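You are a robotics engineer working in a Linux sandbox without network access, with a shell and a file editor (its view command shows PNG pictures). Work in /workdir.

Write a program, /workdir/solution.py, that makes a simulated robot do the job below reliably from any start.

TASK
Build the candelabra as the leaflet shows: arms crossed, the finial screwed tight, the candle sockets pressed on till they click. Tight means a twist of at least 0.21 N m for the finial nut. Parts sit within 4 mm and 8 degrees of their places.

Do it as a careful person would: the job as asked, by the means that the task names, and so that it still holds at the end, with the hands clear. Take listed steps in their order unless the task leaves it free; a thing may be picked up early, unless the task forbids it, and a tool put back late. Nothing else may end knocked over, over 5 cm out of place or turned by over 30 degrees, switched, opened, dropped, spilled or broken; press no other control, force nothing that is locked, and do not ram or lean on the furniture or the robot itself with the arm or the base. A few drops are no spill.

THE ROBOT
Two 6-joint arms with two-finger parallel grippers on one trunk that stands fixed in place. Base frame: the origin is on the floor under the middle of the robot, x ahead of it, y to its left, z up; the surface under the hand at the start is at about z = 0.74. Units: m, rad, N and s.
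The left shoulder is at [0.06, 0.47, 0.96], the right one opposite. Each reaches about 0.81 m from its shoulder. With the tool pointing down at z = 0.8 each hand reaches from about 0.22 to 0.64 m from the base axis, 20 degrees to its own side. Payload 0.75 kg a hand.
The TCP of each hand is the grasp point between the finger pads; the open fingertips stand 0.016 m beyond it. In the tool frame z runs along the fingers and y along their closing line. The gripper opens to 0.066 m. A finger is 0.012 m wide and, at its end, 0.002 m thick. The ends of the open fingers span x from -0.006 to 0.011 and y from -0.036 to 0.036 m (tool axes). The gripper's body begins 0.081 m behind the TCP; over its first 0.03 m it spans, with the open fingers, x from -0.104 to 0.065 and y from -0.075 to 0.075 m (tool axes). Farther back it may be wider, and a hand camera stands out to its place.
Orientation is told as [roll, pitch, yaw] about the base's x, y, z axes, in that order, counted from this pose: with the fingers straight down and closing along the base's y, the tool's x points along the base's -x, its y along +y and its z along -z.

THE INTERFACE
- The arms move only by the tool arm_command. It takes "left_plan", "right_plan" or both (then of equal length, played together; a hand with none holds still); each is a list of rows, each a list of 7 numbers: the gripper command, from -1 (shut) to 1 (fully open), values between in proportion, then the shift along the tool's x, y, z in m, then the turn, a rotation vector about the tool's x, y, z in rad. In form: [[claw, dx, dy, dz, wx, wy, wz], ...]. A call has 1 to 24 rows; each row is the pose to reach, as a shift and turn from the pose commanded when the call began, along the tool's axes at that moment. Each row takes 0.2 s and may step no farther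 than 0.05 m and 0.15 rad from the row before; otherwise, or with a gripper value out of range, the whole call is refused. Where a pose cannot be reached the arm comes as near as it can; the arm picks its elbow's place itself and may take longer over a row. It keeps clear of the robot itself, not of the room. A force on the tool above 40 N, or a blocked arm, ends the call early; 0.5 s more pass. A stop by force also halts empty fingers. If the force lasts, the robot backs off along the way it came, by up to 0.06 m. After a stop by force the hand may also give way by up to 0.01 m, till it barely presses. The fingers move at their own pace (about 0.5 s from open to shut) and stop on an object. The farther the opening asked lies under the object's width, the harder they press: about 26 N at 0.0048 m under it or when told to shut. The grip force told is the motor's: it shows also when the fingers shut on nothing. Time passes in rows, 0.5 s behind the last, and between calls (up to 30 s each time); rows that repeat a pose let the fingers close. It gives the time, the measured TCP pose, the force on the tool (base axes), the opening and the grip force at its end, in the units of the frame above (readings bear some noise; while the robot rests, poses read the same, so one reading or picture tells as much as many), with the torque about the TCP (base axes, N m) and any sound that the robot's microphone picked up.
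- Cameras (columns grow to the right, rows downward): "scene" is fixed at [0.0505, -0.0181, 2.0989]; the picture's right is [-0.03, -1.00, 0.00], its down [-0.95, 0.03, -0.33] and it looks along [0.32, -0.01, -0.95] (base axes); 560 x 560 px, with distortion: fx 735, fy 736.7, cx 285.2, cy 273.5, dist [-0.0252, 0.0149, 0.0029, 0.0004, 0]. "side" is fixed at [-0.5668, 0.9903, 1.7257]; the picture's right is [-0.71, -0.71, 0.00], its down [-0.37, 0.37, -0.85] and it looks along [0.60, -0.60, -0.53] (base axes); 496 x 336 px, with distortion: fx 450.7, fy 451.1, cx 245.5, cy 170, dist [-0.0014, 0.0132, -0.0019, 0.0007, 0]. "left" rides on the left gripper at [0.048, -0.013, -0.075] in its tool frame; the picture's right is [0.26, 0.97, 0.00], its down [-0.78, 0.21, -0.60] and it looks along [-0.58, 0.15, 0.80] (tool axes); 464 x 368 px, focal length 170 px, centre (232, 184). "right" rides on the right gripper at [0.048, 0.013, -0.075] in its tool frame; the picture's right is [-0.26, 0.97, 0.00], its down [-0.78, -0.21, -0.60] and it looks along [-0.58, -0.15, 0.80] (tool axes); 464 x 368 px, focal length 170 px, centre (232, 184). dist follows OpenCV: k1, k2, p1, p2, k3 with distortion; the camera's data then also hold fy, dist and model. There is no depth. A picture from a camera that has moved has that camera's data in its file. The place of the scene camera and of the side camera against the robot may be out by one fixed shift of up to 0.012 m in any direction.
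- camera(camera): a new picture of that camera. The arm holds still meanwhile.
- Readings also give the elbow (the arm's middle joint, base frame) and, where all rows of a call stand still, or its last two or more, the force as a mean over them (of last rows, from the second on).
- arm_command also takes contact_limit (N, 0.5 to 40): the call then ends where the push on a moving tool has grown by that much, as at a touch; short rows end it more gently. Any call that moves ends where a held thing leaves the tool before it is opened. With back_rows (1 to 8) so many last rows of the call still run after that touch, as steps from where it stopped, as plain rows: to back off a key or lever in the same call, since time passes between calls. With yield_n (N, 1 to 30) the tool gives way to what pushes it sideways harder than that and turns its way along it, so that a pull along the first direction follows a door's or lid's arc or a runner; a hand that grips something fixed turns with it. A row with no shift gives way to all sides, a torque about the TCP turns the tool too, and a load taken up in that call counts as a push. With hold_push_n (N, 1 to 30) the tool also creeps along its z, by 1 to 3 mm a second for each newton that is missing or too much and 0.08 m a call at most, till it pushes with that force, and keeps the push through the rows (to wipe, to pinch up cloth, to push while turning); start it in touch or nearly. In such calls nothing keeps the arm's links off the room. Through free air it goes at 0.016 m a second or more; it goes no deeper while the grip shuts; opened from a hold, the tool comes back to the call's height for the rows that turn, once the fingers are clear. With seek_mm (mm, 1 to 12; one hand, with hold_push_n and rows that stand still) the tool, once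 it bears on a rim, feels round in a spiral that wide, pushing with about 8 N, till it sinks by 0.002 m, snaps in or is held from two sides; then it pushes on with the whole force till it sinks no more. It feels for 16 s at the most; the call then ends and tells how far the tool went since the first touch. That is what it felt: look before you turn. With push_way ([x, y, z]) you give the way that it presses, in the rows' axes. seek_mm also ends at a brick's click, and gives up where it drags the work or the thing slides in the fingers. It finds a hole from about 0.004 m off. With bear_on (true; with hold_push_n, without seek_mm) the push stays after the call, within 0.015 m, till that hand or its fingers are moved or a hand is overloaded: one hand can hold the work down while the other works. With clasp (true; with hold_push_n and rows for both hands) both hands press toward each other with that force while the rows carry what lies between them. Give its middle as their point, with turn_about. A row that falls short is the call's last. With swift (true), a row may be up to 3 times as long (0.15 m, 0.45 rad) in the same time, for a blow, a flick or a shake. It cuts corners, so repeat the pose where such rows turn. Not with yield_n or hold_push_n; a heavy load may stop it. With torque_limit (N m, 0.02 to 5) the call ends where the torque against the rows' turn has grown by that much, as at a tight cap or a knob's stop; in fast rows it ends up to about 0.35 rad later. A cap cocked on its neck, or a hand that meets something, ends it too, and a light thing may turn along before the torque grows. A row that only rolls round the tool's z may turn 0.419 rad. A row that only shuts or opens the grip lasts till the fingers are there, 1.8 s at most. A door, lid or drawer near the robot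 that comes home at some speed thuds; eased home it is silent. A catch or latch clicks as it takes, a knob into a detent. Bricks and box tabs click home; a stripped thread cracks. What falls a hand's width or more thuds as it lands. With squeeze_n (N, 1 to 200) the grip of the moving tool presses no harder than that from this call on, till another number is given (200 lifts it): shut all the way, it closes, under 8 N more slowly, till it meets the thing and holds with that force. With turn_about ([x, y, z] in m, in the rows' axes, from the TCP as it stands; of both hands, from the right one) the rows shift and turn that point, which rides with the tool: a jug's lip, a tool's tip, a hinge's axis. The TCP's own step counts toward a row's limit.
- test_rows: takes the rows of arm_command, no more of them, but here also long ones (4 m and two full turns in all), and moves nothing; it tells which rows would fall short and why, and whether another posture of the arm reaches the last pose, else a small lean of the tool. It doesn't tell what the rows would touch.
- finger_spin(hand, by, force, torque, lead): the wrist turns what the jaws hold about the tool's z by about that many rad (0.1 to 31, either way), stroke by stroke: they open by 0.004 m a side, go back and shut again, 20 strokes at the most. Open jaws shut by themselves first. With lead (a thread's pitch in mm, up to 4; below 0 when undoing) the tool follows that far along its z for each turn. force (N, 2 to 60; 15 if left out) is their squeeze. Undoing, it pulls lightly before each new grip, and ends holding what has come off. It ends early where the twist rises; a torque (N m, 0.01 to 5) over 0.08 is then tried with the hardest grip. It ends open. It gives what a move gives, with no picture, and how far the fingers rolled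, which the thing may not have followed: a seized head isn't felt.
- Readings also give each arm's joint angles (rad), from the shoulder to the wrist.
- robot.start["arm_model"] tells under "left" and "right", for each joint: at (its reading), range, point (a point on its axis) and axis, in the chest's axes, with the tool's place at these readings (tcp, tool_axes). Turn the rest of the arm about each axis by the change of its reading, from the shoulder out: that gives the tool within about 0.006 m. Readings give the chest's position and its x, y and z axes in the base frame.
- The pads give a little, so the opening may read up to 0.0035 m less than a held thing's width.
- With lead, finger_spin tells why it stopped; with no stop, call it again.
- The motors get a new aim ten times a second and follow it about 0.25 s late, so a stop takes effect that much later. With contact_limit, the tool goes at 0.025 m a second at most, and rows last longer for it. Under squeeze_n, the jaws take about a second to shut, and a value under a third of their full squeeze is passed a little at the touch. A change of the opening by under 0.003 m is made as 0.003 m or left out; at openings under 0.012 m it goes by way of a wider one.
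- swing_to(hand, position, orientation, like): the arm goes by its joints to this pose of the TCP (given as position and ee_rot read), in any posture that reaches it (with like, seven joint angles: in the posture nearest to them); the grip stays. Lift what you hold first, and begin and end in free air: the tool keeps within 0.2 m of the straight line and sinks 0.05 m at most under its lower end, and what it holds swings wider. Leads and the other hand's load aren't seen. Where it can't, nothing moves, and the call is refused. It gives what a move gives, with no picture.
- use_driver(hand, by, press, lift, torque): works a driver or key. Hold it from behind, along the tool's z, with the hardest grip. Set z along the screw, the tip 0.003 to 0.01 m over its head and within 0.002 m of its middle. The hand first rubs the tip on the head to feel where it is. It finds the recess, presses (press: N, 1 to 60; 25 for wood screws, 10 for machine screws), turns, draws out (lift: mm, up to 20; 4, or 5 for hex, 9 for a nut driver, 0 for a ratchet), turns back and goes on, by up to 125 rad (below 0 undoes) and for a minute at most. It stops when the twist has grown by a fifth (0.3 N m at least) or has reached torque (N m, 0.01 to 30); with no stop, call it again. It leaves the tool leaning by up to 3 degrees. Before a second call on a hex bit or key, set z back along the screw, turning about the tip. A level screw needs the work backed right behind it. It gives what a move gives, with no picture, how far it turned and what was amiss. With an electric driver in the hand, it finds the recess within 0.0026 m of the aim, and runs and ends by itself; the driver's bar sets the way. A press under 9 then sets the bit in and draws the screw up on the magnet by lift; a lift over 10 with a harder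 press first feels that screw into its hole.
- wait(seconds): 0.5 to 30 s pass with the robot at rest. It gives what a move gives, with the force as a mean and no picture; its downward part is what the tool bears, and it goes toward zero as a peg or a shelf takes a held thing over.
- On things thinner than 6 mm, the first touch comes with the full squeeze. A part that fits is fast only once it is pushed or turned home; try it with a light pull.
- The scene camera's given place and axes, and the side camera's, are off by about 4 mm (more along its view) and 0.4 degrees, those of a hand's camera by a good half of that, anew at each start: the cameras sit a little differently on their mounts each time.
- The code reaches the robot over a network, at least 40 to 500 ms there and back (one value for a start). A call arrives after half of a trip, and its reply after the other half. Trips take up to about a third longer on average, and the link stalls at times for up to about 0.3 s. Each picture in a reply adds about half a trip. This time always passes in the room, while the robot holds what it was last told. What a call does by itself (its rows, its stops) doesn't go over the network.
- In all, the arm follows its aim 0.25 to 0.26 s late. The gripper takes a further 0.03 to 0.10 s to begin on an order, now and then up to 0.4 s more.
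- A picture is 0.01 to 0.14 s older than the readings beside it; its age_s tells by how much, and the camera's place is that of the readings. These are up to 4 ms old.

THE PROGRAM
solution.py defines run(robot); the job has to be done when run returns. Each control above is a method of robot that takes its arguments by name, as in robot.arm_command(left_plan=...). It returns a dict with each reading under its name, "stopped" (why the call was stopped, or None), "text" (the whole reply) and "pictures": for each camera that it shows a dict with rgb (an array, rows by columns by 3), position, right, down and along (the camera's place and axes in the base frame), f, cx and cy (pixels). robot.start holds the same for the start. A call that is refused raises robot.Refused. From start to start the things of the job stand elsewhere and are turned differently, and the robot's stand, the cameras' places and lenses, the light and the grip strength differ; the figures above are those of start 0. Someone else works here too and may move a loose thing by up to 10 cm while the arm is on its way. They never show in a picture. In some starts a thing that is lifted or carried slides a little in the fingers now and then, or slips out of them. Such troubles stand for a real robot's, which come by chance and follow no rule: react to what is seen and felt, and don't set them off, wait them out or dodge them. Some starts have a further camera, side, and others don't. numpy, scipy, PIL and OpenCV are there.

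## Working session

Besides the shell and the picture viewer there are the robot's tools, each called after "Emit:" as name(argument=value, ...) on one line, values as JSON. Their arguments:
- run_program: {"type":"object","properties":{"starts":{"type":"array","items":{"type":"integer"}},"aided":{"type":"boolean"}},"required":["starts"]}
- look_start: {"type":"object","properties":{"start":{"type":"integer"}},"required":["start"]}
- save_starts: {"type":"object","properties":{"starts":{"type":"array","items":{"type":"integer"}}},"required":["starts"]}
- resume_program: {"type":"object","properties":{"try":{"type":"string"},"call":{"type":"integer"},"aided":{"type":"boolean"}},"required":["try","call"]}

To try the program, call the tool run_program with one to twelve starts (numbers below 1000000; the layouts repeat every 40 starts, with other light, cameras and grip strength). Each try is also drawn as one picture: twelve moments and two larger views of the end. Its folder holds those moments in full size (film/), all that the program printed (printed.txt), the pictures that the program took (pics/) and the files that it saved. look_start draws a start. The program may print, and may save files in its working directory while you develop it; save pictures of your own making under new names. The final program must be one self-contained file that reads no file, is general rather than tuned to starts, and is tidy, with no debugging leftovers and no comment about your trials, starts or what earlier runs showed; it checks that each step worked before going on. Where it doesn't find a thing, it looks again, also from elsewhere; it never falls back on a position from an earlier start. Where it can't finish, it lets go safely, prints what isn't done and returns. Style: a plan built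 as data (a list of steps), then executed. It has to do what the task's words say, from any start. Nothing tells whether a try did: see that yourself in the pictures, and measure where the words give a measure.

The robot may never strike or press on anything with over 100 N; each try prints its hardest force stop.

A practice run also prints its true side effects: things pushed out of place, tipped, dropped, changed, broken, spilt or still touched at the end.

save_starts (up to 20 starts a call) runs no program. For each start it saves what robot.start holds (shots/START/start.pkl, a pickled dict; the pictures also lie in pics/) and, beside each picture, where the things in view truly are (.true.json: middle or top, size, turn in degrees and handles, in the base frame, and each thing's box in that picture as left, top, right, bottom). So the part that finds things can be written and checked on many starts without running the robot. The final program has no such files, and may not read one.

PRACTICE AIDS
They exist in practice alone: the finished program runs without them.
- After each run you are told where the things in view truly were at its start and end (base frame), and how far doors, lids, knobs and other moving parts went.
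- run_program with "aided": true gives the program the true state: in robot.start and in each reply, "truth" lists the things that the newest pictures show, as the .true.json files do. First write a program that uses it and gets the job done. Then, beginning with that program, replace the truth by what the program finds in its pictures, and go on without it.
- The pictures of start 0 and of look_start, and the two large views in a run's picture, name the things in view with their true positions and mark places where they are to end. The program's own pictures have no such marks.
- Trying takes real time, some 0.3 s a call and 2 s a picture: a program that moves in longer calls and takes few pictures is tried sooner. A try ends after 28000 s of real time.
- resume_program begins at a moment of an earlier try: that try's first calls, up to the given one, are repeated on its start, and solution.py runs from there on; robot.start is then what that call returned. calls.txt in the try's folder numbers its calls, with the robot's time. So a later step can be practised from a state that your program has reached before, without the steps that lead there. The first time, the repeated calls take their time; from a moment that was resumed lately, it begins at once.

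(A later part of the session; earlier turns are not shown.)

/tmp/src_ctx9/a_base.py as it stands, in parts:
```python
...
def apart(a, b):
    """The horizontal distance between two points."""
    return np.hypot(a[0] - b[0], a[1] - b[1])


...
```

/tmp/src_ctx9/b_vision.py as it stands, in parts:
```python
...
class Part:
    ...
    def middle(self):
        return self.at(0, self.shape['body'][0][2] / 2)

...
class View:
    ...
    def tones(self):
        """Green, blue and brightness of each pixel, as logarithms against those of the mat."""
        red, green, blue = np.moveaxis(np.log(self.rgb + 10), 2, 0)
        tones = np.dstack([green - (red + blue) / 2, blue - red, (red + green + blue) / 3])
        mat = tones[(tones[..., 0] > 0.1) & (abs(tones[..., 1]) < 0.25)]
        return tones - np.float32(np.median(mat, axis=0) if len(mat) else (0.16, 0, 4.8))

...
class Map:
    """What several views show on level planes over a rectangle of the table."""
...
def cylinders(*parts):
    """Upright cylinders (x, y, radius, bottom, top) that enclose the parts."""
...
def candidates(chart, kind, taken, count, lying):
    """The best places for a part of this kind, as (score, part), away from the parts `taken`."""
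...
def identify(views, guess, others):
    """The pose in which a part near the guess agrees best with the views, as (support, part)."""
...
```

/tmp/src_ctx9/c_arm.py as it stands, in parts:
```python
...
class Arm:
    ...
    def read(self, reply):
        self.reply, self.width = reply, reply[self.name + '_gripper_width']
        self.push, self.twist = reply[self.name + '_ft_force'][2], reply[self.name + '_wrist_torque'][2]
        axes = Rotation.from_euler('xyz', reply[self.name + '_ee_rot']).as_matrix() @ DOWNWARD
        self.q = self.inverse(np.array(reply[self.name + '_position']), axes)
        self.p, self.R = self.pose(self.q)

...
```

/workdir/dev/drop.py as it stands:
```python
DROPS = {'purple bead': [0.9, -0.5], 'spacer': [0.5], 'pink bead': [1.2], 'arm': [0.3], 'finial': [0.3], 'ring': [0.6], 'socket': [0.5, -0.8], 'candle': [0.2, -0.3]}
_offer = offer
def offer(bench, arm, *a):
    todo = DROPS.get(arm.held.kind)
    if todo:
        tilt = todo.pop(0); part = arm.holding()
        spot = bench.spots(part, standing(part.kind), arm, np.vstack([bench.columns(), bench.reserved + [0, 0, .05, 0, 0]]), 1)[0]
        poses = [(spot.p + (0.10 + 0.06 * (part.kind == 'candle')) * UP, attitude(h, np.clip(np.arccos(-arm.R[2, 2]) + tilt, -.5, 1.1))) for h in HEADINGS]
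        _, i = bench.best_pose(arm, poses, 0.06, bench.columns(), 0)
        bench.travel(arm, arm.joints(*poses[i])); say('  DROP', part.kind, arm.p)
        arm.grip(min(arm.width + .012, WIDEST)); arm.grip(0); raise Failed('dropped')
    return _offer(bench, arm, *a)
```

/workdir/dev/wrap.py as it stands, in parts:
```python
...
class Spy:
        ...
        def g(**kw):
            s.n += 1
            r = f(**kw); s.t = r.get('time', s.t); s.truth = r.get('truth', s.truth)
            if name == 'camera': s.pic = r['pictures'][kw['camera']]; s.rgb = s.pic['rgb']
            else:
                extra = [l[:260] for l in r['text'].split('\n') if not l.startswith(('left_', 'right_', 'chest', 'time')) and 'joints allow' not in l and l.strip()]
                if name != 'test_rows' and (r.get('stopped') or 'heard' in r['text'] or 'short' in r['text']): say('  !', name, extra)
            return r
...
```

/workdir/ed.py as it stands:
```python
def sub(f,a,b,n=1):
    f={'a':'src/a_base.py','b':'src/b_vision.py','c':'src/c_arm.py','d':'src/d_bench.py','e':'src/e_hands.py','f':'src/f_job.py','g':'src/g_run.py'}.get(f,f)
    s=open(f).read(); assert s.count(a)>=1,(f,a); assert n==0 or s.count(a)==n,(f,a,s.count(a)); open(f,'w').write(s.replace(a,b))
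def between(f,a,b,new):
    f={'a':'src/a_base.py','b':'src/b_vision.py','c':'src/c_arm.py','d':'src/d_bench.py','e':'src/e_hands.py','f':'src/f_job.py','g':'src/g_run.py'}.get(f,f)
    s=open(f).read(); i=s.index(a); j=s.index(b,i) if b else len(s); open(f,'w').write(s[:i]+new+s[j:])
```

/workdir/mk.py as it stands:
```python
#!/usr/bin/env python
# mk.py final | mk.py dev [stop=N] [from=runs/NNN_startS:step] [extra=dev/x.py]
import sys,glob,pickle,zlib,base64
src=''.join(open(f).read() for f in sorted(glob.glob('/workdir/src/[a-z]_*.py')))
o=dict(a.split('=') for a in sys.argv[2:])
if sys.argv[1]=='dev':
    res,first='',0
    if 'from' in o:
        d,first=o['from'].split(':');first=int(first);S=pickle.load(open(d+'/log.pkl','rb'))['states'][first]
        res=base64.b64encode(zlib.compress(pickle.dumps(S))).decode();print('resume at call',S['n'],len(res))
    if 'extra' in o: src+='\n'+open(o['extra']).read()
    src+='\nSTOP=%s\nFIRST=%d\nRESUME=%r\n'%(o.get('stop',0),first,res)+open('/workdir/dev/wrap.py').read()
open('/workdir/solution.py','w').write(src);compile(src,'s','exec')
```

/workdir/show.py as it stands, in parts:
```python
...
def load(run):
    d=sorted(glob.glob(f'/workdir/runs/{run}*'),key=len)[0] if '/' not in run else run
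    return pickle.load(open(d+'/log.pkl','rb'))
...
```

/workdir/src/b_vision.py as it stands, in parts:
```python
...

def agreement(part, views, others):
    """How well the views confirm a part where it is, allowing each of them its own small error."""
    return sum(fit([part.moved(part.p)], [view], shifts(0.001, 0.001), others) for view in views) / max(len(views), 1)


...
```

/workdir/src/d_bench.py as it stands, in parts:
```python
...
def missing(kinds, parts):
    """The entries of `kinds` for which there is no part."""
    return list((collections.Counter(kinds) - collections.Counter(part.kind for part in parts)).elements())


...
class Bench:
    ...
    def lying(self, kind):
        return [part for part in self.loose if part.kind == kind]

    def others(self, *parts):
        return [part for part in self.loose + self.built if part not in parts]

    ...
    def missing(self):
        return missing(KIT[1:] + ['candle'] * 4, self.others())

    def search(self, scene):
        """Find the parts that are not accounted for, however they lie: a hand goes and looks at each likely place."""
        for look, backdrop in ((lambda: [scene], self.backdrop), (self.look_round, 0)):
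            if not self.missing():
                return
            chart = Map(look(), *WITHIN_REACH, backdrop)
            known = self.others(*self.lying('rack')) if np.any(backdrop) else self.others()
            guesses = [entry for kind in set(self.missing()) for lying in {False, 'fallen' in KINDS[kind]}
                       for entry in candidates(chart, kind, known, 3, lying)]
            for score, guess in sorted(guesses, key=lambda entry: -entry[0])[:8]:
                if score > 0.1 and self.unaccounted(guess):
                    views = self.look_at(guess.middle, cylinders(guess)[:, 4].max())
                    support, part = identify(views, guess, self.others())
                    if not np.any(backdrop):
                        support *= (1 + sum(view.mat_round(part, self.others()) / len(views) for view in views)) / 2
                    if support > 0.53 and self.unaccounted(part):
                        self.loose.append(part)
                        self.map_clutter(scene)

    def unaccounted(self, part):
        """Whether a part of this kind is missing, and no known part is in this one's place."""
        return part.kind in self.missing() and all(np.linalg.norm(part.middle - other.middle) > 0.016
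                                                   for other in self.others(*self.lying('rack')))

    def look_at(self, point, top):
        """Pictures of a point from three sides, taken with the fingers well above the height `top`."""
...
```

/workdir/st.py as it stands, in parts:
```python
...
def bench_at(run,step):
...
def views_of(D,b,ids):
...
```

```bash
cd /workdir && cut -c1-260 runs/060_start34/printed_full.txt | sed -n 1,140p | grep -v "sink from\|fit .* locate\|fit .* gauge"
```

```text
[0 0s] == step 0 find the parts real 0
[51 82s]    fit 0 find_candles candle sup 0.79 d [-0.7  1.1  0. ] [0. 0. 0.]
[51 82s]    fit 1 find_candles candle sup 0.73 d [-0.8  0.9  0. ] [0. 0. 0.]
[51 82s]    fit 2 find_candles candle sup 0.77 d [-0.5  0.5  0. ] [0. 0. 0.]
[51 82s]    fit 3 find_candles candle sup 0.83 d [-0.7  0.5  0. ] [0. 0. 0.]
[51 82s]   scan [('foot', 408, -5, 0.53), ('rack', 495, -214, 0.82), ('arm', 591, 109, 0.87), ('arm', 414, 219, 0.87), ('purp', 466, 323, 0.82), ('purp', 568, 337, 0.8), ('pink', 413, 136, 0.94), ('fini', 412, 388, 0.79, 'lying'), ('spac', 244, 186, 0.91), ('r
[51 82s] == step 1 bring the foot within reach of both hands real 46
[71 126s] == step 2 clear the table round the foot real 62
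[71 126s]   pick ring [0.3284 0.14  ] left cost 0.01 lean 0.00 -> [0.36  0.295 0.74 ]
[73 130s]    fit 8 confirm ring sup 0.98 d [ 0.1 -0.7  0. ] [0. 0. 0.]
[78 136s]   held [-0.4 -0.  17.8] w 0.0497 gf 32.9
[85 145s]    fit 11 confirm ring sup 0.96 d [0.4 0.2 0. ] [0. 0. 0.]
[85 145s] == step 3 thread the first purple bead real 70
[85 145s]   pick purple bead [0.4658 0.3231] left cost 0.02 lean 0.00 -> [0.3246 0.0252 0.839 ]
[87 147s]    fit 12 confirm purple bead sup 0.80 d [0.8 0.4 0. ] [0. 0. 0.]
[97 157s]   held [-2.7 -0.2 24.2] w 0.0357 gf 33.7
[99 166s]   DROP purple bead [0.4664 0.3233 0.839 ]
[101 168s] Could not thread the first purple bead: dropped.
[109 178s]    fit 14 find_foot foot sup 0.67 d [-0.5  0.   0. ] [0. 0. 0.]
[116 194s]    fit 34 identify purple bead 3 views sup 0.89 [0.4707 0.2421 0.754 ] tilt 0 yaw 0
[116 194s]   scan [('foot', 325, 25, 0.53), ('rack', 495, -214, 0.82), ('arm', 591, 109, 0.87), ('arm', 414, 219, 0.87), ('purp', 568, 337, 0.8), ('pink', 413, 136, 0.94), ('fini', 412, 388, 0.79, 'lying'), ('spac', 244, 186, 0.91), ('sock', 570, -268, 0.77), 
[116 194s] == step 3 thread the first purple bead real 89
[116 194s]   pick purple bead [0.5676 0.3372] left cost 0.02 lean 0.00 -> [0.3246 0.0252 0.839 ]
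[119 205s]    fit 35 confirm purple bead sup 0.80 d [1.2 0.6 0. ] [0. 0. 0.]
[127 212s]   held [-3.2  0.  25.6] w 0.0354 gf 33.1
[128 216s]   DROP purple bead [0.5408 0.3382 0.8393]
[130 218s] Could not thread the first purple bead: dropped.
[138 229s]    fit 37 find_foot foot sup 0.66 d [-0.6  0.   0. ] [0. 0. 0.]
[145 244s]    fit 57 identify purple bead 3 views sup 0.39 [0.5279 0.5034 0.7576] tilt 55 yaw 65
[152 262s]    fit 58 identify purple bead 3 views sup 0.46 [0.4562 0.2436 0.7639] tilt 60 yaw -12
[159 281s]    fit 59 identify purple bead 3 views sup 0.42 [0.5019 0.2489 0.7579] tilt 90 yaw 111
[210 358s]    fit 60 identify purple bead 3 views sup 0.37 [0.4582 0.2519 0.7722] tilt 59 yaw 5
[217 377s]    fit 61 identify purple bead 3 views sup 0.39 [0.4888 0.2502 0.7576] tilt 55 yaw -156
[217 377s]   scan [('foot', 325, 25, 0.53), ('rack', 495, -214, 0.82), ('arm', 591, 109, 0.87), ('arm', 414, 219, 0.87), ('pink', 413, 136, 0.94), ('fini', 412, 388, 0.79, 'lying'), ('spac', 244, 186, 0.91), ('sock', 570, -268, 0.77), ('ring', 617, -127, 0.69)
[217 377s] == step 3 thread the first purple bead real 168
[217 377s]   pick purple bead [0.4707 0.2421] left cost 1.17 lean 0.45 -> [0.3246 0.0252 0.839 ]
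[220 386s]    fit 62 confirm purple bead sup 0.89 d [0.1 0.6 0. ] [0. 0. 0.]
[227 394s]   held [ 5.1  0.2 20.9] w 0.0352 gf 32.8
[236 406s]    fit 69 check purple bead sup 0.94 d [-0.3 -0.1  0.2] [0. 0. 0.]
[236 406s] == step 4 thread the spacer real 180
[236 406s]   pick spacer [0.2438 0.1862] left cost 0.23 lean 0.15 -> [0.3244 0.0244 0.8388]
[239 413s]    fit 70 confirm spacer sup 0.93 d [ 0.1 -0.8  0. ] [0. 0. 0.]
[244 419s]   held [ 1.3 -0.  17.6] w 0.0294 gf 33.4
[246 428s]   DROP spacer [0.4519 0.2785 0.8407]
[248 430s] Could not thread the spacer: dropped.
[256 440s]    fit 73 find_foot foot sup 0.69 d [-0.3  0.7  0. ] [0. 0. 0.]
[263 458s]    fit 91 identify spacer 3 views sup 1.00 [0.4445 0.3001 0.7465] tilt 0 yaw 0
[270 474s]    fit 92 identify purple bead 3 views sup 0.44 [0.5336 0.506  0.7579] tilt 90 yaw -145
[312 530s]   scan [('foot', 324, 24, 0.53), ('rack', 495, -214, 0.82), ('arm', 591, 109, 0.87), ('arm', 414, 219, 0.87), ('pink', 413, 136, 0.94), ('fini', 412, 388, 0.79, 'lying'), ('sock', 570, -268, 0.77), ('ring', 617, -127, 0.69), ('sock', 341, -197, 0.75
[312 530s] == step 4 thread the spacer real 233
[312 530s]   pick spacer [0.4445 0.3001] left cost 0.19 lean 0.00 -> [0.3244 0.0244 0.8388]
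[317 545s]    fit 93 confirm spacer sup 0.98 d [0.7 0.1 0. ] [0. 0. 0.]
[323 551s]   held [ 0.8 -0.  16.3] w 0.0306 gf 33.0
[332 563s]    fit 101 check spacer sup 0.85 d [0.4 0.1 0. ] [0. 0. 0.]
[332 563s] == step 5 thread the pink bead real 246
[332 563s]   pick pink bead [0.4132 0.1357] left cost 0.02 lean 0.00 -> [0.3241 0.024  0.8372]
[334 565s]    fit 102 confirm pink bead sup 0.80 d [ 0.6 -0.8  0. ] [0. 0. 0.]
[342 573s]   held [-0.7  0.1 21.7] w 0.0352 gf 32.9
[344 582s]   DROP pink bead [0.4508 0.2775 0.8396]
[346 584s] Could not thread the pink bead: dropped.
[354 594s]    fit 104 find_foot foot sup 0.69 d [0.3 0.9 0. ] [0. 0. 0.]
[361 610s]    fit 121 identify pink bead 3 views sup 0.91 [0.438  0.3455 0.7579] tilt 90 yaw -112
[368 627s]    fit 122 identify purple bead 3 views sup 0.43 [0.532  0.4965 0.7579] tilt 90 yaw 108
[410 682s]   scan [('foot', 324, 24, 0.53), ('rack', 495, -214, 0.82), ('arm', 591, 109, 0.87), ('arm', 414, 219, 0.87), ('fini', 412, 388, 0.79, 'lying'), ('sock', 570, -268, 0.77), ('ring', 617, -127, 0.69), ('sock', 341, -197, 0.75), ('ring', 488, 138, 0.67
[410 682s] == step 5 thread the pink bead real 300
[410 682s]   pick pink bead [0.4432 0.3585] left cost 1.65 lean 0.67 -> [0.465 0.355 0.74 ]
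[415 696s]    fit 123 confirm pink bead sup 1.00 d [ 0.6 -0.6  0. ] [-0.  -0.   0.5]
[423 703s]   held [11.3 -0.3 18. ] w 0.0368 gf 32.9
[433 715s]    fit 126 confirm pink bead sup 0.88 d [1.  1.4 0. ] [0. 0. 0.]
[433 715s]   pick pink bead [0.4661 0.3564] left cost 0.02 lean 0.00 -> [0.3241 0.024  0.8372]
[436 723s]    fit 127 confirm pink bead sup 0.75 d [-0.9 -2.9  0. ] [0. 0. 0.]
[441 729s]   held [-0.4  0.  21.8] w 0.0368 gf 33.3
[451 745s]    fit 134 check pink bead sup 0.95 d [-1.2  0.7  0.2] [0. 0. 0.]
[451 745s] == step 6 thread the first arm real 324
[451 745s]   pick arm [0.4137 0.2189] left cost 0.48 lean 0.00 -> [0.325  0.0244 0.8513]
[453 748s]    fit 135 confirm arm sup 0.93 d [ 0.3 -0.3  0. ] [ 0.   0.  -0.4]
[458 753s]   held [-0.7  0.2 17.1] w 0.0281 gf 33.1
[459 755s]   DROP arm [0.4796 0.2666 0.8382]
[461 757s] Could not thread the first arm: dropped.
[469 767s]    fit 137 find_foot foot sup 0.65 d [-0.6  0.9  0. ] [0. 0. 0.]
[476 788s]    fit 153 identify arm 3 views sup 0.88 [0.488  0.2677 0.747 ] tilt 0 yaw 0
[483 804s]    fit 154 identify purple bead 3 views sup 0.45 [0.5288 0.5027 0.7576] tilt 55 yaw 67
[525 859s]   scan [('foot', 325, 24, 0.53), ('rack', 495, -214, 0.82), ('arm', 591, 109, 0.87), ('fini', 412, 388, 0.79, 'lying'), ('sock', 570, -268, 0.77), ('ring', 617, -127, 0.69), ('sock', 341, -197, 0.75), ('ring', 488, 138, 0.67), ('sock', 288, -242, 0.
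[525 859s] == step 6 thread the first arm real 374
[525 859s]   pick arm [0.488  0.2677] left cost 0.48 lean 0.00 -> [0.325  0.0244 0.8513]
[529 871s]    fit 155 confirm arm sup 0.79 d [ 0.2 -0.2  0. ] [ 0.   0.  -0.4]
[537 878s]   held [ 2.4 -0.1 21.1] w 0.0283 gf 33.2
[548 895s]    fit 165 check arm sup 0.78 d [0. 0. 0.] [ 0.  0. -0.]
[548 895s]    fit 166 check arm sup 0.78 d [0.2 0.  0.3] [0. 0. 0.]
[548 895s] == step 7 thread the second purple bead real 389
[548 895s] Could not thread the second purple bead: no purple bead is to be seen.
[556 907s]    fit 167 find_foot foot sup 0.70 d [-0.  1.  0.] [0. 0. 0.]
[563 922s]    fit 183 identify purple bead 3 views sup 0.42 [0.5334 0.504  0.7579] tilt 90 yaw -156
[605 978s]   scan [('foot', 324, 24, 0.53), ('rack', 495, -214, 0.82), ('arm', 591, 109, 0.87), ('fini', 412, 388, 0.79, 'lying'), ('sock', 570, -268, 0.77), ('ring', 617, -127, 0.69), ('sock', 341, -197, 0.75), ('ring', 488, 138, 0.67), ('sock', 288, -242, 0.
[605 978s] == step 7 thread the second purple bead real 424
[605 978s] Could not thread the second purple bead: no purple bead is to be seen.
[612 988s]    fit 184 find_foot foot sup 0.71 d [-0.1  1.   0. ] [0. 0. 0.]
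[619 1003s]    fit 200 identify purple bead 3 views sup 0.40 [0.534  0.5035 0.7579] tilt 90 yaw 33
[661 1058s]   scan [('foot', 324, 24, 0.53), ('rack', 495, -214, 0.82), ('arm', 591, 109, 0.87), ('fini', 412, 388, 0.79, 'lying'), ('sock', 570, -268, 0.77), ('ring', 617, -127, 0.69), ('sock', 341, -197, 0.75), ('ring', 488, 138, 0.67), ('sock', 288, -242, 0
[661 1058s] == step 7 thread the second purple bead real 454
[661 1058s] Could not thread the second purple bead: no purple bead is to be seen.
[668 1068s]    fit 201 find_foot foot sup 0.71 d [-0.1  1.   0. ] [0. 0. 0.]
[675 1083s]    fit 217 identify purple bead 3 views sup 0.47 [0.5281 0.5029 0.7576] tilt 55 yaw 63
[717 1138s]   scan [('foot', 324, 24, 0.53), ('rack', 495, -214, 0.82), ('arm', 591, 109, 0.87), ('fini', 412, 388, 0.79, 'lying'), ('sock', 570, -268, 0.77), ('ring', 617, -127, 0.69), ('sock', 341, -197, 0.75), ('ring', 488, 138, 0.67), ('sock', 288, -242, 0
[717 1138s] == step 7 thread the second purple bead real 483
[717 1138s] Could not thread the second purple bead: no purple bead is to be seen.
[724 1149s]    fit 218 find_foot foot sup 0.71 d [-0.  1.  0.] [0. 0. 0.]
[731 1164s]    fit 234 identify purple bead 3 views sup 0.42 [0.5317 0.495  0.7579] tilt 90 yaw -66
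[773 1219s]   scan [('foot', 324, 24, 0.53), ('rack', 495, -214, 0.82), ('arm', 591, 109, 0.87), ('fini', 412, 388, 0.79, 'lying'), ('sock', 570, -268, 0.77), ('ring', 617, -127, 0.69), ('sock', 341, -197, 0.75), ('ring', 488, 138, 0.67), ('sock', 288, -242, 0
[773 1219s] == step 7 thread the second purple bead real 512
[773 1219s] Could not thread the second purple bead: no purple bead is to be seen.
[780 1229s]    fit 235 find_foot foot sup 0.71 d [-0.1  1.   0. ] [0. 0. 0.]
[787 1245s]    fit 251 identify purple bead 3 views sup 0.40 [0.5311 0.4956 0.7579] tilt 90 yaw -65
[829 1299s]   scan [('foot', 324, 24, 0.53), ('rack', 495, -214, 0.82), ('arm', 591, 109, 0.87), ('fini', 412, 388, 0.79, 'lying'), ('sock', 570, -268, 0.77), ('ring', 617, -127, 0.69), ('sock', 341, -197, 0.75), ('ring', 488, 138, 0.67), ('sock', 288, -242, 0
```

```bash
cd /workdir && cat mi.py | head -40; cat st.py; python - <<'E'
import pickle,cv2,numpy as np
D=pickle.load(open('runs/060_start34/log.pkl','rb'))
f=D['fits'][57]; print(f['views'],f['before'][0][1],f['after'][0][1])
ims=[D['views'][i]['rgb'] for i in f['views']]
sc=[v for v in D['views'] if v['h']=='scene' and v['n']<=f and 1] if 0 else None
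s=D['views'][f['views'][0]-1]['rgb']
row=np.hstack(ims); top=np.zeros((560,row.shape[1],3),np.uint8); top[:,:560]=s
top[:560,560:1120]=cv2.resize(s[120:260,0:140],(560,560),interpolation=cv2.INTER_CUBIC)
cv2.imwrite('v/m.png',np.vstack([top,row])[...,::-1])
E
```

```text
# mi.py SIZE run:fit ...   all views of identify fits
exec(open('/workdir/show.py').read().split("if __name__")[0])
size=int(sys.argv[1]);ims=[];lab=[]
for a in sys.argv[2:]:
    r,i=a.split(':');D=load(r);f=D['fits'][int(i)]
    for v in f.get('views',[f['view']]):
        f['view']=v;ims.append(fitpic(D,int(i),size,max(1,260//size)));lab.append('%s v%d'%(i,v))
mosaic(ims,6,labels=lab)
# offline: bench=bench_at(run, step)
exec(open('/workdir/show.py').read().split("if __name__")[0])
def bench_at(run,step):
    D=load(run);S=D['states'][step];b=Bench(Fake(0))
    for a,(e,m,aim,rest,o,h,lag) in zip(b.arms,S['arms']):
        a.error,a.mount,a.aim,a.opening,a.held=e,m,a.rest if rest else aim,o,h and Part(*h);a.q=a.aim+a.lag.mean(axis=0);a.p,a.R=a.pose(a.q)
    b.overhead.error=S['overhead'][0]
    b.loose=[Part(*p) for p in S['loose']];b.built=[Part(*p) for p in S['built']];b.__dict__.update(S['rest'])
    b.clutter=[(np.float32(f),t) for f,t in S['maps'][0]];b.ground=np.float32(S['maps'][1])
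    b.mat=np.unpackbits(S['mat'])[:b.ground.size].reshape(b.ground.shape)>0
    return b
def plot(b,name='v/m.png',extra=()):
    sc=3;im=np.zeros((*b.ground.shape,3),np.uint8);im[b.ground>0]=(90,140,90);im[b.clutter[0][0]<=0]=(0,140,200);im[b.clutter[1][0]<=0]=(0,0,200)
    im=cv2.resize(im[::-1,::-1],None,fx=2,fy=2,interpolation=cv2.INTER_NEAREST);H,W=im.shape[:2]
    for p in b.loose+b.built+list(extra):
        for x,y,r,_,_ in cylinders(p): cv2.circle(im,(int(W-(y-AREA[0][1])*1000),int(H-(x-AREA[0][0])*1000)),int(r*1000),(255,255,255),1)
        if p in b.loose: cv2.putText(im,p.kind[:4],(int(W-(p.p[1]-AREA[0][1])*1000)+14,int(H-(p.p[0]-AREA[0][0])*1000)),0,.45,(0,255,255),1)
    cv2.imwrite(name,im)
def views_of(D,b,ids):
    out=[]
    for i in ids:
        v=D['views'][i]
        if v['h']=='scene':
            w=View(dict(v['pic'],rgb=v['rgb']));e=b.overhead.error;w.c,w.R=w.c+e[:3],turn(e[3:])@w.R
        else:
            a=b.arms[v['h']=='right'];w=View(dict(v['pic'],rgb=v['rgb']));w.c,w.R=a.camera(v['q']);p,R=a.pose(v['q'])
            w.hide_fingers([p+finger_points(v['width'],side,(0.016,-0.06))@R.T for side in(-1,1)])
        w.id=i;out.append(w)
    return out
[37, 38, 39] [0.526 0.496 0.74 ] [0.52304608 0.49296695 0.74952428]
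```

View /workdir/v/m.png

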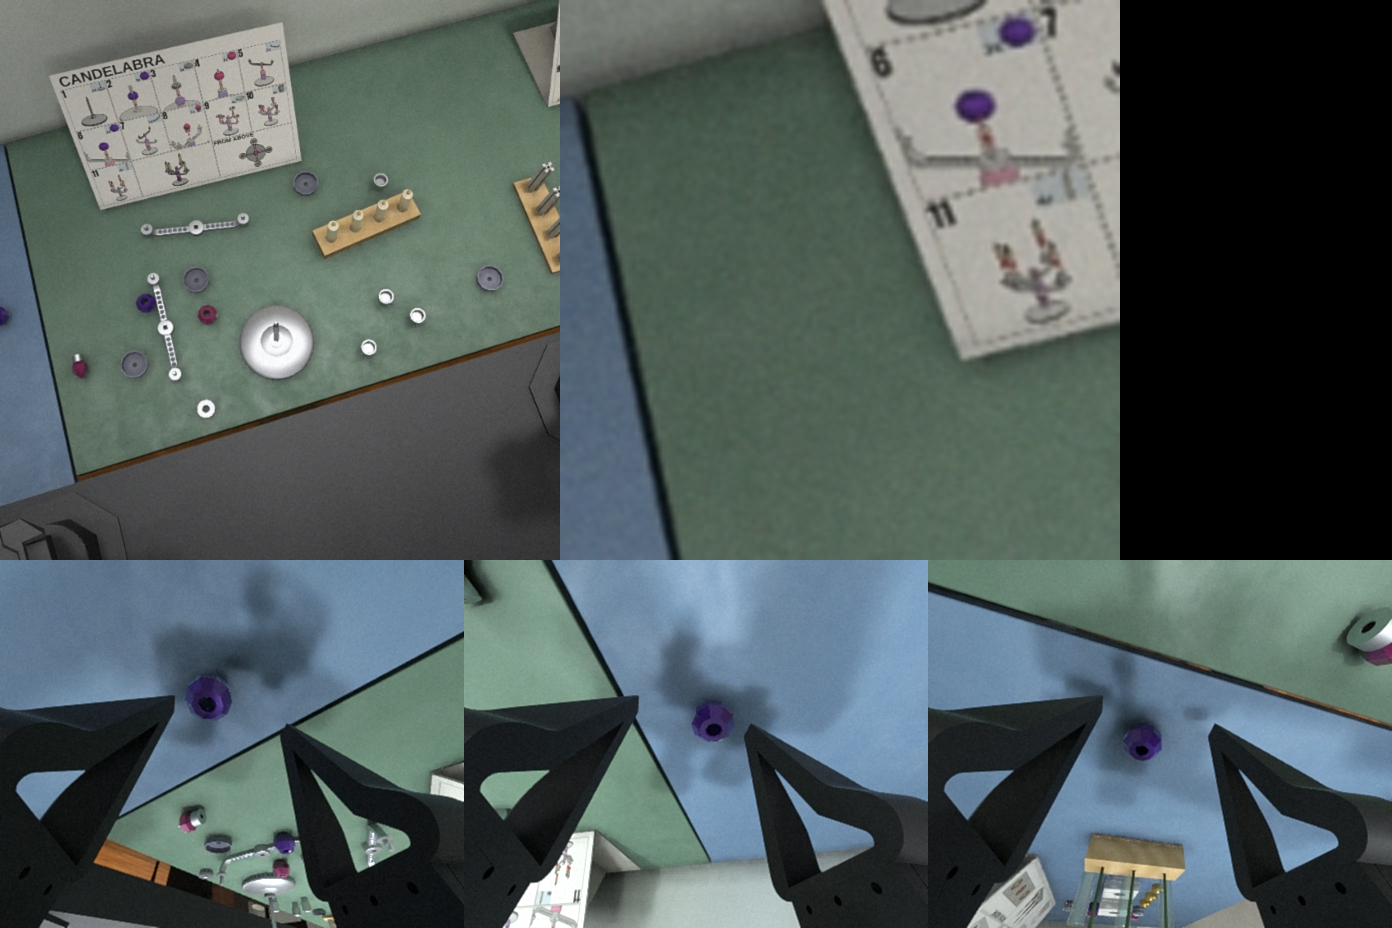

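```bash
cd /workdir && python - <<'E'
from ed import *
sub('d',"""                    views = self.look_at(guess.middle, cylinders(guess)[:, 4].max())
                    support, part = identify(views, guess, self.others())
""","""                    views = self.look_at(guess.middle, cylinders(guess)[:, 4].max())
                    support, part = max((identify(views, place, self.others()) for place in
                                         [guess, *places_near(views, guess, self.others())]), key=lambda e: e[0])
""")
sub('b',"""def agreement(part, views, others):""","""def places_near(views, guess, taken):
    \"\"\"Other likely places for a part close to the guess, on whatever ground the views show there.\"\"\"
    if not views:
        return []
    ground = np.median(np.vstack([view.tones()[view.free > 0] for view in views]), axis=0)
    chart = Map(views, guess.middle - 0.16, guess.middle + 0.16, ground)
    return [part for score, part in candidates(chart, guess.kind, taken, 2, not guess.upright)
            if score > 0.1 and 0.006 < apart(part.middle, guess.middle) < 0.05]


def agreement(part, views, others):""")
E
./mk.py dev extra=dev/drop.py; cat > t19.py <<'E'
exec(open('/workdir/st.py').read())
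import sys
run=sys.argv[1]
D=load(run); b=bench_at(run,3)
for i in map(int,sys.argv[2:]):
    f=D['fits'][i]; views=views_of(D,b,f['views']); g=Part(*f['before'][0]); others=[Part(*o) for o in f['others']]
    near=places_near(views,g,others)
    print(i,g.kind,g.middle,'old %.2f'%f['support'],[(p.middle.round(3),)+tuple((round(s,2),q.middle.round(3),round(q.R[2,2],2)) for s,q in [identify(views,p,others)]) for p in near])
E
python t19.py 060_start34 34 57 58 59 60 61 91 92 121 122 153 154
```

```text
34 purple bead [0.47  0.242 0.754] old 0.89 [(array([0.496, 0.252, 0.754]), (np.float32(0.45), array([0.49 , 0.244, 0.758]), np.float64(0.57)))]
57 purple bead [0.526 0.496 0.754] old 0.39 [(array([0.532, 0.52 , 0.754]), (np.float32(0.88), array([0.531, 0.519, 0.754]), np.float64(1.0))), (array([0.516, 0.498, 0.754]), (np.float32(0.33), array([0.509, 0.5  , 0.758]), np.float64(0.0)))]
58 purple bead [0.446 0.254 0.754] old 0.46 [(array([0.458, 0.266, 0.754]), (np.float32(0.43), array([0.459, 0.245, 0.769]), np.float64(0.06))), (array([0.494, 0.256, 0.754]), (np.float32(0.55), array([0.476, 0.245, 0.77 ]), np.float64(0.61)))]
59 purple bead [0.494 0.256 0.754] old 0.42 [(array([0.458, 0.266, 0.754]), (np.float32(0.32), array([0.461, 0.264, 0.758]), np.float64(0.57)))]
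60 purple bead [0.458 0.266 0.754] old 0.37 [(array([0.494, 0.256, 0.754]), (np.float32(0.38), array([0.478, 0.248, 0.771]), np.float64(0.41)))]
61 purple bead [0.494 0.256 0.754] old 0.39 [(array([0.458, 0.266, 0.754]), (np.float32(0.33), array([0.459, 0.265, 0.758]), np.float64(0.57)))]
91 spacer [0.444  0.3    0.7465] old 1.00 []
92 purple bead [0.526 0.496 0.754] old 0.44 [(array([0.532, 0.52 , 0.754]), (np.float32(0.9), array([0.531, 0.519, 0.754]), np.float64(1.0))), (array([0.516, 0.498, 0.754]), (np.float32(0.39), array([0.519, 0.502, 0.758]), np.float64(0.0)))]
121 pink bead [0.438 0.346 0.754] old 0.91 [(array([0.412, 0.354, 0.754]), (np.float32(0.4), array([0.415, 0.35 , 0.758]), np.float64(0.57)))]
122 purple bead [0.526 0.496 0.754] old 0.43 [(array([0.532, 0.52 , 0.754]), (np.float32(0.88), array([0.531, 0.519, 0.754]), np.float64(1.0))), (array([0.516, 0.498, 0.754]), (np.float32(0.37), array([0.517, 0.504, 0.758]), np.float64(0.0)))]
153 arm [0.488 0.268 0.747] old 0.88 []
154 purple bead [0.526 0.496 0.754] old 0.45 [(array([0.532, 0.518, 0.754]), (np.float32(0.87), array([0.531, 0.519, 0.754]), np.float64(1.0))), (array([0.51 , 0.534, 0.754]), (np.float32(0.43), array([0.515, 0.525, 0.758]), np.float64(0.57)))]
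```

```bash
cd /workdir && python - <<'E'
from ed import *
sub('d',"""        return part.kind in self.missing() and all(np.linalg.norm(part.middle - other.middle) > 0.016
                                                   for other in self.others(*self.lying('rack')))
""","""        return part.kind in self.missing() and all(
            np.linalg.norm(part.middle - other.middle) > max(0.016, 0.75 * part.shape['grip'][0] * (other.kind == part.kind))
            for other in self.others(*self.lying('rack')))
""")
E
./mk.py dev extra=dev/drop.py
```

```text
(no output)
```

Emit:
run_program(starts=[1,5,17,20,34,28], aided=true)

```text
start 1: the program ran to its end; ended at 3966 s after 2003 calls; force stops 0; side effects: cb cup on the floor; picture: runs/061_start1/film.png
truly, at the start (base frame, m): candelabra foot middle [0.41, 0.08, 0.824], turned 0.0 degrees; faceted bead middle [0.484, 0.395, 0.754], turned -125.0 degrees; gem spacer middle [0.469, 0.318, 0.746], turned -137.0 degrees; faceted bead middle [0.338, 0.32, 0.754], turned 118.0 degrees; candelabra arm middle [0.45, 0.218, 0.763], turned 12.0 degrees; faceted bead middle [0.603, 0.321, 0.754], turned -28.0 degrees; candelabra arm middle [0.625, 0.172, 0.763], turned -74.0 degrees; drip ring middle [0.375, -0.216, 0.747], turned -56.0 degrees; taper candle middle [0.509, -0.074, 0.8], turned -82.0 degrees; drip ring middle [0.552, 0.014, 0.747], turned -15.0 degrees; taper candle middle [0.516, -0.126, 0.8], turned -82.0 degrees; drip ring middle [0.603, -0.324, 0.747], turned 118.0 degrees; taper candle middle [0.523, -0.177, 0.8], turned -82.0 degrees; drip ring middle [0.424, -0.069, 0.747], turned 70.0 degrees; taper candle middle [0.53, -0.229, 0.8], turned -82.0 degrees; finial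 nut middle [0.622, 0.461, 0.755], turned 16.0 degrees
truly, at the end (base frame, m): candelabra foot middle [0.328, 0.027, 0.824], turned -40.0 degrees; faceted bead middle [0.328, 0.027, 0.871], turned -48.0 degrees; gem spacer middle [0.328, 0.027, 0.808], turned 38.0 degrees; faceted bead middle [0.328, 0.027, 0.829], turned -134.0 degrees; candelabra arm middle [0.328, 0.027, 0.908], turned -42.0 degrees; faceted bead middle [0.328, 0.027, 0.788], turned -43.0 degrees; candelabra arm middle [0.328, 0.027, 0.866], turned -132.0 degrees; drip ring middle [0.399, -0.036, 0.924], turned -106.0 degrees; taper candle middle [0.285, -0.202, 0.794], turned -156.0 degrees; drip ring middle [0.392, 0.097, 0.882], turned -65.0 degrees; taper candle middle [0.465, -0.337, 0.794], turned 101.0 degrees; drip ring middle [0.258, 0.091, 0.924], turned -171.0 degrees; taper candle middle [0.36, -0.352, 0.794], turned 142.0 degrees; drip ring middle [0.264, -0.044, 0.882], turned -143.0 degrees; taper candle middle [0.345, -0.277, 0.794], turned 88.0 degrees; finial nut middle [0.328, 0.027, 0.921], turned 12.0 degrees
[430 893s] Could not thread the second purple bead: stopped in row 9 (left hand): the held thing left the tool; the commanded pose is now the measured
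[448 931s] Could not thread the second purple bead: the purple bead is not where it was.
[618 1257s] Could not start the finial on its thread: dropped.
[859 1696s] The finial is tightened to 0.43 N m.
[874 1720s] Could not put on drip ring 1: dropped.
[997 1944s]   ! arm_command ['heard: thud, thud']
[997 1944s] Could not put on socket 1: dropped.
[1129 2263s] Could not put on socket 1: dropped.
[1301 2601s] Could not put on socket 4: the fingers did not close on the socket.
[1457 2894s] Could not put on socket 4: the socket cannot be brought to its place.
[1596 3167s] Could not put on socket 4: the socket cannot be brought to its place.
[1728 3421s] Could not put on socket 4: the socket cannot be brought to its place.
[1858 3679s] Could not put on socket 4: the socket cannot be brought to its place.
[1995 3950s] Could not put on socket 4: the socket cannot be brought to its place.
[1866 3694s] == step 21 put on socket 4 real 1645
end real 1760

start 5: the program ran to its end; ended at 1289 s after 783 calls; force stops 0; side effects: none; picture: runs/061_start5/film.png
truly, at the start (base frame, m): candelabra foot middle [0.445, 0.118, 0.824], turned 93.0 degrees; faceted bead middle [0.502, 0.438, 0.754], turned 172.0 degrees; gem spacer middle [0.323, 0.169, 0.746], turned 111.0 degrees; faceted bead middle [0.425, 0.47, 0.754], turned -32.0 degrees; candelabra arm middle [0.437, 0.247, 0.763], turned 0.0 degrees; faceted bead middle [0.414, 0.394, 0.754], turned 161.0 degrees; candelabra arm middle [0.553, 0.31, 0.763], turned 6.0 degrees; drip ring middle [0.317, -0.024, 0.747], turned 39.0 degrees; taper candle middle [0.56, -0.052, 0.8], turned -89.0 degrees; drip ring middle [0.663, -0.244, 0.747], turned 68.0 degrees; taper candle middle [0.562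, -0.104, 0.8], turned -89.0 degrees; drip ring middle [0.622, 0.178, 0.747], turned -23.0 degrees; taper candle middle [0.563, -0.156, 0.8], turned -89.0 degrees; drip ring middle [0.637, 0.074, 0.747], turned 17.0 degrees; taper candle middle [0.564, -0.208, 0.8], turned -89.0 degrees; finial nut middle [0.334, 0.361, 0.755], turned -109.0 degrees
truly, at the end (base frame, m): candelabra foot middle [0.344, 0.029, 0.824], turned 41.0 degrees; faceted bead middle [0.548, 0.618, 0.758], turned 73.0 degrees; gem spacer middle [0.344, 0.029, 0.808], turned -72.0 degrees; faceted bead middle [0.389, 0.676, 0.758], turned 101.0 degrees; candelabra arm middle [0.4, 0.246, 0.763], turned 51.0 degrees; faceted bead middle [0.344, 0.028, 0.788], turned 105.0 degrees; candelabra arm middle [0.447, 0.441, 0.763], turned -178.0 degrees; drip ring middle [0.322, -0.174, 0.747], turned -91.0 degrees; taper candle middle [0.444, -0.247, 0.794], turned 82.0 degrees; drip ring middle [0.663, -0.244, 0.747], turned 68.0 degrees; taper candle middle [0.276, -0.128, 0.794], turned 121.0 degrees; drip ring middle [0.517, 0.369, 0.747], turned 169.0 degrees; taper candle middle [0.486, -0.143, 0.794], turned -138.0 degrees; drip ring middle [0.431, 0.37, 0.747], turned -83.0 degrees; taper candle middle [0.564, -0.209, 0.8], turned -88.0 degrees; finial nut middle [0.329, 0.362, 0.754], turned 165.0 degrees
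[147 246s] Could not thread the first purple bead: dropped.
[174 304s] Could not thread the first purple bead: dropped.
[300 531s] Could not thread the spacer: dropped.
[346 612s] Could not thread the pink bead: dropped.
[494 791s] Could not thread the pink bead: the pink bead cannot be brought to its place.
[650 1060s] Could not thread the pink bead: the pink bead cannot be brought to its place.
[704 1132s] Could not thread the pink bead: the arm is not where it was.
[732 1182s] Could not thread the pink bead: the arm is not where it was.
[768 1256s] Could not thread the pink bead: the fingers did not close on the arm.
[747 1214s] == step 5 thread the pink bead real 604
end real 644

start 17: the program ran to its end; ended at 2409 s after 1335 calls; force stops 0; side effects: none; picture: runs/061_start17/film.png
truly, at the start (base frame, m): candelabra foot middle [0.461, 0.034, 0.824], turned 101.0 degrees; faceted bead middle [0.459, 0.373, 0.754], turned 117.0 degrees; gem spacer middle [0.321, 0.096, 0.746], turned 78.0 degrees; faceted bead middle [0.476, 0.16, 0.754], turned 17.0 degrees; candelabra arm middle [0.318, 0.157, 0.763], turned 0.0 degrees; faceted bead middle [0.252, 0.349, 0.754], turned -122.0 degrees; candelabra arm middle [0.339, 0.219, 0.763], turned 0.0 degrees; drip ring middle [0.391, -0.334, 0.747], turned 22.0 degrees; taper candle middle [0.522, -0.172, 0.8], turned -102.0 degrees; drip ring middle [0.461, -0.094, 0.747], turned -84.0 degrees; taper candle middle [0.511, -0.223, 0.8], turned -102.0 degrees; drip ring middle [0.216, -0.101, 0.747], turned 165.0 degrees; taper candle middle [0.5, -0.274, 0.8], turned -102.0 degrees; drip ring middle [0.309, -0.202, 0.747], turned 31.0 degrees; taper candle middle [0.49, -0.324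, 0.8], turned -102.0 degrees; finial nut middle [0.334, 0.351, 0.755], turned 152.0 degrees
truly, at the end (base frame, m): candelabra foot middle [0.324, 0.024, 0.824], turned 133.0 degrees; faceted bead middle [0.324, 0.024, 0.858], turned 88.0 degrees; gem spacer middle [0.346, 0.258, 0.746], turned -137.0 degrees; faceted bead middle [0.324, 0.025, 0.816], turned 164.0 degrees; candelabra arm middle [0.324, 0.024, 0.895], turned 133.0 degrees; faceted bead middle [0.324, 0.024, 0.788], turned -42.0 degrees; candelabra arm middle [0.324, 0.024, 0.853], turned -137.0 degrees; drip ring middle [0.391, -0.334, 0.747], turned 22.0 degrees; taper candle middle [0.522, -0.172, 0.8], turned -102.0 degrees; drip ring middle [0.425, -0.197, 0.747], turned -54.0 degrees; taper candle middle [0.511, -0.223, 0.8], turned -102.0 degrees; drip ring middle [0.512, -0.498, 0.747], turned 145.0 degrees; taper candle middle [0.5, -0.274, 0.8], turned -102.0 degrees; drip ring middle [0.404, 0.049, 0.755], turned -89.0 degrees; taper candle middle [0.49, -0.324, 0.8], turned -102.0 degrees; finial nut middle [0.324, 0.024, 0.921], turned -130.0 degrees
[262 450s]   ! arm_command ['stopped in row 4 (left hand): the held thing left the tool; the commanded pose is now the measured one']
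[262 450s] Could not thread the spacer: stopped in row 4 (left hand): the held thing left the tool; the commanded pose is now the measured one.
[291 500s] Could not thread the pink bead: dropped.
[348 606s] Could not thread the first arm: dropped.
[414 719s]   ! arm_command ['stopped in row 5 (left hand): the held thing left the tool; the commanded pose is now the measured one']
[414 719s] Could not thread the second purple bead: stopped in row 5 (left hand): the held thing left the tool; the commanded pose is now the measured
[536 924s] Could not start the finial on its thread: dropped.
[755 1278s] The finial is tightened to 0.45 N m.
[774 1308s] Could not put on drip ring 1: dropped.
[803 1364s] Could not put on drip ring 1: the pin is not to be seen.
[846 1427s] Could not put on drip ring 1: the candelabra is not where it was.
[969 1682s] Could not put on drip ring 1: the pin is not to be seen.
[1101 1946s] Could not put on drip ring 1: the candelabra is not where it was.
[1227 2190s] Could not put on drip ring 1: the candelabra is not where it was.
[1213 2165s] == step 11 put on drip ring 1 real 980
end real 1091

start 20: the program ran to its end; ended at 2393 s after 1377 calls; force stops 0; side effects: none; picture: runs/061_start20/film.png
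truly, at the start (base frame, m): candelabra foot middle [0.429, 0.133, 0.824], turned -85.0 degrees; faceted bead middle [0.312, 0.472, 0.754], turned -60.0 degrees; gem spacer middle [0.387, 0.479, 0.746], turned -8.0 degrees; faceted bead middle [0.285, 0.092, 0.754], turned -114.0 degrees; candelabra arm middle [0.442, 0.246, 0.763], turned 176.0 degrees; faceted bead middle [0.497, 0.37, 0.754], turned 32.0 degrees; candelabra arm middle [0.376, 0.302, 0.763], turned 0.0 degrees; drip ring middle [0.263, -0.117, 0.747], turned -152.0 degrees; taper candle middle [0.562, -0.05, 0.8], turned -120.0 degrees; drip ring middle [0.35, -0.243, 0.747], turned 102.0 degrees; taper candle middle [0.536, -0.096, 0.8], turned -120.0 degrees; drip ring middle [0.368, -0.034, 0.747], turned 116.0 degrees; taper candle middle [0.51, -0.141, 0.8], turned -120.0 degrees; drip ring middle [0.557, 0.047, 0.747], turned 172.0 degrees; taper candle middle [0.484, -0.186, 0.8], turned -120.0 degrees; finial nut middle [0.41, 0.403, 0.755], turned -120.0 degrees
truly, at the end (base frame, m): candelabra foot middle [0.322, 0.043, 0.824], turned -94.0 degrees; faceted bead middle [0.321, 0.043, 0.871], turned 36.0 degrees; gem spacer middle [0.321, 0.043, 0.808], turned -65.0 degrees; faceted bead middle [0.322, 0.042, 0.829], turned 158.0 degrees; candelabra arm middle [0.321, 0.043, 0.866], turned 86.0 degrees; faceted bead middle [0.321, 0.043, 0.788], turned -109.0 degrees; candelabra arm middle [0.321, 0.043, 0.908], turned -4.0 degrees; drip ring middle [0.314, -0.052, 0.882], turned 107.0 degrees; taper candle middle [0.416, 0.035, 0.991], turned -109.0 degrees; drip ring middle [0.416, 0.036, 0.924], turned -126.0 degrees; taper candle middle [0.328, 0.138, 0.949], turned -130.0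 degrees; drip ring middle [0.227, 0.05, 0.924], turned -24.0 degrees; taper candle middle [0.314, -0.053, 0.949], turned 123.0 degrees; drip ring middle [0.329, 0.138, 0.882], turned 33.0 degrees; taper candle middle [0.227, 0.05, 0.991], turned 170.0 degrees; finial nut middle [0.322, 0.043, 0.921], turned -165.0 degrees
[167 310s] Could not thread the first purple bead: dropped.
[233 420s] Could not thread the spacer: dropped.
[282 504s] Could not thread the pink bead: dropped.
[339 603s] Could not thread the first arm: dropped.
[475 810s] Could not start the finial on its thread: dropped.
[694 1186s] The finial is tightened to 0.41 N m.
[711 1208s] Could not put on drip ring 1: dropped.
[829 1398s] Could not put on socket 1: dropped.
[854 1446s] Could not put on socket 1: dropped.
[1146 1972s]   ! arm_command ['heard: thud']
[1147 1973s] Could not put in candle 1: dropped.
[1177 2023s]   ! arm_command ['heard: thud']
[1178 2024s] Could not put in candle 1: dropped.
[1377 2393s] The candelabra is built.
[1374 2382s] == step 27 take the hands away real 1177
end real 1180

start 34: the program ran to its end; ended at 1987 s after 1215 calls; force stops 0; side effects: none; picture: runs/061_start34/film.png
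truly, at the start (base frame, m): candelabra foot middle [0.409, -0.005, 0.824], turned -102.0 degrees; faceted bead middle [0.465, 0.326, 0.754], turned -60.0 degrees; gem spacer middle [0.243, 0.187, 0.746], turned 27.0 degrees; faceted bead middle [0.413, 0.137, 0.754], turned 143.0 degrees; candelabra arm middle [0.593, 0.112, 0.763], turned -100.0 degrees; faceted bead middle [0.567, 0.341, 0.754], turned -130.0 degrees; candelabra arm middle [0.413, 0.221, 0.763], turned -1.0 degrees; drip ring middle [0.329, 0.141, 0.747], turned -78.0 degrees; taper candle middle [0.488, -0.135, 0.8], turned -83.0 degrees; drip ring middle [0.324, -0.409, 0.747], turned -60.0 degrees; taper candle middle [0.494, -0.187, 0.8], turned -83.0 degrees; drip ring middle [0.489, 0.14, 0.747], turned -22.0 degrees; taper candle middle [0.501, -0.238, 0.8], turned -83.0 degrees; drip ring middle [0.62, -0.125, 0.747], turned -121.0 degrees; taper candle middle [0.507, -0.29, 0.8], turned -83.0 degrees; finial nut middle [0.387, 0.393, 0.755], turned -3.0 degrees
truly, at the end (base frame, m): candelabra foot middle [0.33, 0.025, 0.824], turned -125.0 degrees; faceted bead middle [0.33, 0.025, 0.788], turned -157.0 degrees; gem spacer middle [0.331, 0.025, 0.808], turned 176.0 degrees; faceted bead middle [0.33, 0.025, 0.829], turned -135.0 degrees; candelabra arm middle [0.33, 0.025, 0.908], turned -35.0 degrees; faceted bead middle [0.33, 0.026, 0.871], turned 125.0 degrees; candelabra arm middle [0.33, 0.025, 0.866], turned -127.0 degrees; drip ring middle [0.387, 0.102, 0.882], turned -50.0 degrees; taper candle middle [0.252, 0.08, 0.991], turned -73.0 degrees; drip ring middle [0.409, -0.029, 0.924], turned -141.0 degrees; taper candle middle [0.387, 0.101, 0.949], turned -143.0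 degrees; drip ring middle [0.253, 0.08, 0.924], turned 177.0 degrees; taper candle middle [0.408, -0.029, 0.991], turned 155.0 degrees; drip ring middle [0.274, -0.051, 0.882], turned -100.0 degrees; taper candle middle [0.273, -0.051, 0.949], turned -33.0 degrees; finial nut middle [0.33, 0.025, 0.921], turned 104.0 degrees
[178 297s]   ! arm_command ['heard: thud', 'stopped in row 5 (left hand): the held thing left the tool; the commanded pose is now the measured one']
[178 297s] Could not thread the spacer: stopped in row 5 (left hand): the held thing left the tool; the commanded pose is now the measured one.
[230 388s] Could not thread the pink bead: dropped.
[283 493s] Could not thread the first arm: dropped.
[396 659s] Could not start the finial on its thread: dropped.
[598 989s] The finial is tightened to 0.40 N m.
[613 1008s] Could not put on drip ring 1: dropped.
[638 1058s]   ! arm_command ['heard: thud', 'stopped in row 6 (left hand): the held thing left the tool; the commanded pose is now the measured one']
[638 1058s] Could not put on drip ring 1: stopped in row 6 (left hand): the held thing left the tool; the commanded pose is now the measured one.
[772 1265s] Could not put on socket 1: dropped.
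[804 1317s] Could not put on socket 1: dropped.
[993 1606s] Could not put in candle 1: dropped.
[1023 1657s] Could not put in candle 1: dropped.
[1215 1987s] The candelabra is built.
[1212 1978s] == step 27 take the hands away real 1029
end real 1032

start 28: the program ran to its end; ended at 2403 s after 1359 calls; force stops 0; side effects: none; picture: runs/061_start28/film.png
truly, at the start (base frame, m): candelabra foot middle [0.302, -0.062, 0.824], turned 87.0 degrees; faceted bead middle [0.247, 0.187, 0.754], turned 112.0 degrees; gem spacer middle [0.231, 0.27, 0.746], turned 15.0 degrees; faceted bead middle [0.396, 0.267, 0.754], turned -155.0 degrees; candelabra arm middle [0.321, 0.079, 0.763], turned 166.0 degrees; faceted bead middle [0.331, 0.165, 0.754], turned 83.0 degrees; candelabra arm middle [0.5, 0.157, 0.763], turned 84.0 degrees; drip ring middle [0.235, -0.427, 0.747], turned 119.0 degrees; taper candle middle [0.458, -0.222, 0.8], turned -90.0 degrees; drip ring middle [0.203, -0.292, 0.747], turned 110.0 degrees; taper candle middle [0.458, -0.274, 0.8], turned -90.0 degrees; drip ring middle [0.309, -0.274, 0.747], turned 4.0 degrees; taper candle middle [0.458, -0.326, 0.8], turned -90.0 degrees; drip ring middle [0.501, -0.471, 0.747], turned 151.0 degrees; taper candle middle [0.458, -0.378, 0.8], turned -90.0 degrees; finial nut middle [0.4, 0.173, 0.755], turned -177.0 degrees
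truly, at the end (base frame, m): candelabra foot middle [0.303, 0.029, 0.824], turned 74.0 degrees; faceted bead middle [0.303, 0.029, 0.871], turned -38.0 degrees; gem spacer middle [0.304, 0.029, 0.808], turned -108.0 degrees; faceted bead middle [0.303, 0.029, 0.829], turned 10.0 degrees; candelabra arm middle [0.303, 0.029, 0.908], turned 164.0 degrees; faceted bead middle [0.302, 0.029, 0.788], turned 46.0 degrees; candelabra arm middle [0.303, 0.029, 0.866], turned 73.0 degrees; drip ring middle [0.276, -0.062, 0.882], turned -1.0 degrees; taper candle middle [0.276, -0.062, 0.949], turned -1.0 degrees; drip ring middle [0.212, 0.056, 0.924], turned -30.0 degrees; taper candle middle [0.394, 0.002, 0.991], turned 70.0 degrees; drip ring middle [0.33, 0.12, 0.882], turned 124.0 degrees; taper candle middle [0.33, 0.12, 0.949], turned -171.0 degrees; drip ring middle [0.394, 0.003, 0.924], turned 6.0 degrees; taper candle middle [0.212, 0.056, 0.991], turned -142.0 degrees; finial nut middle [0.303, 0.029, 0.921], turned -19.0 degrees
[181 360s] Could not thread the first purple bead: dropped.
[232 449s] Could not thread the spacer: dropped.
[278 529s] Could not thread the pink bead: dropped.
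[328 620s] Could not thread the first arm: dropped.
[438 789s] Could not start the finial on its thread: dropped.
[493 889s] Could not start the finial on its thread: the finial does not lie in the fingers as it should.
[692 1211s] The finial is tightened to 0.39 N m.
[714 1246s] Could not put on drip ring 1: dropped.
[834 1442s] Could not put on socket 1: dropped.
[869 1513s] Could not put on socket 1: dropped.
[1183 2109s] Could not put in candle 1: dropped.
[1212 2164s]   ! arm_command ['heard: thud']
[1213 2165s] Could not put in candle 1: dropped.
[1359 2403s] The candelabra is built.
[1356 2393s] == step 27 take the hands away real 1218
end real 1220
```

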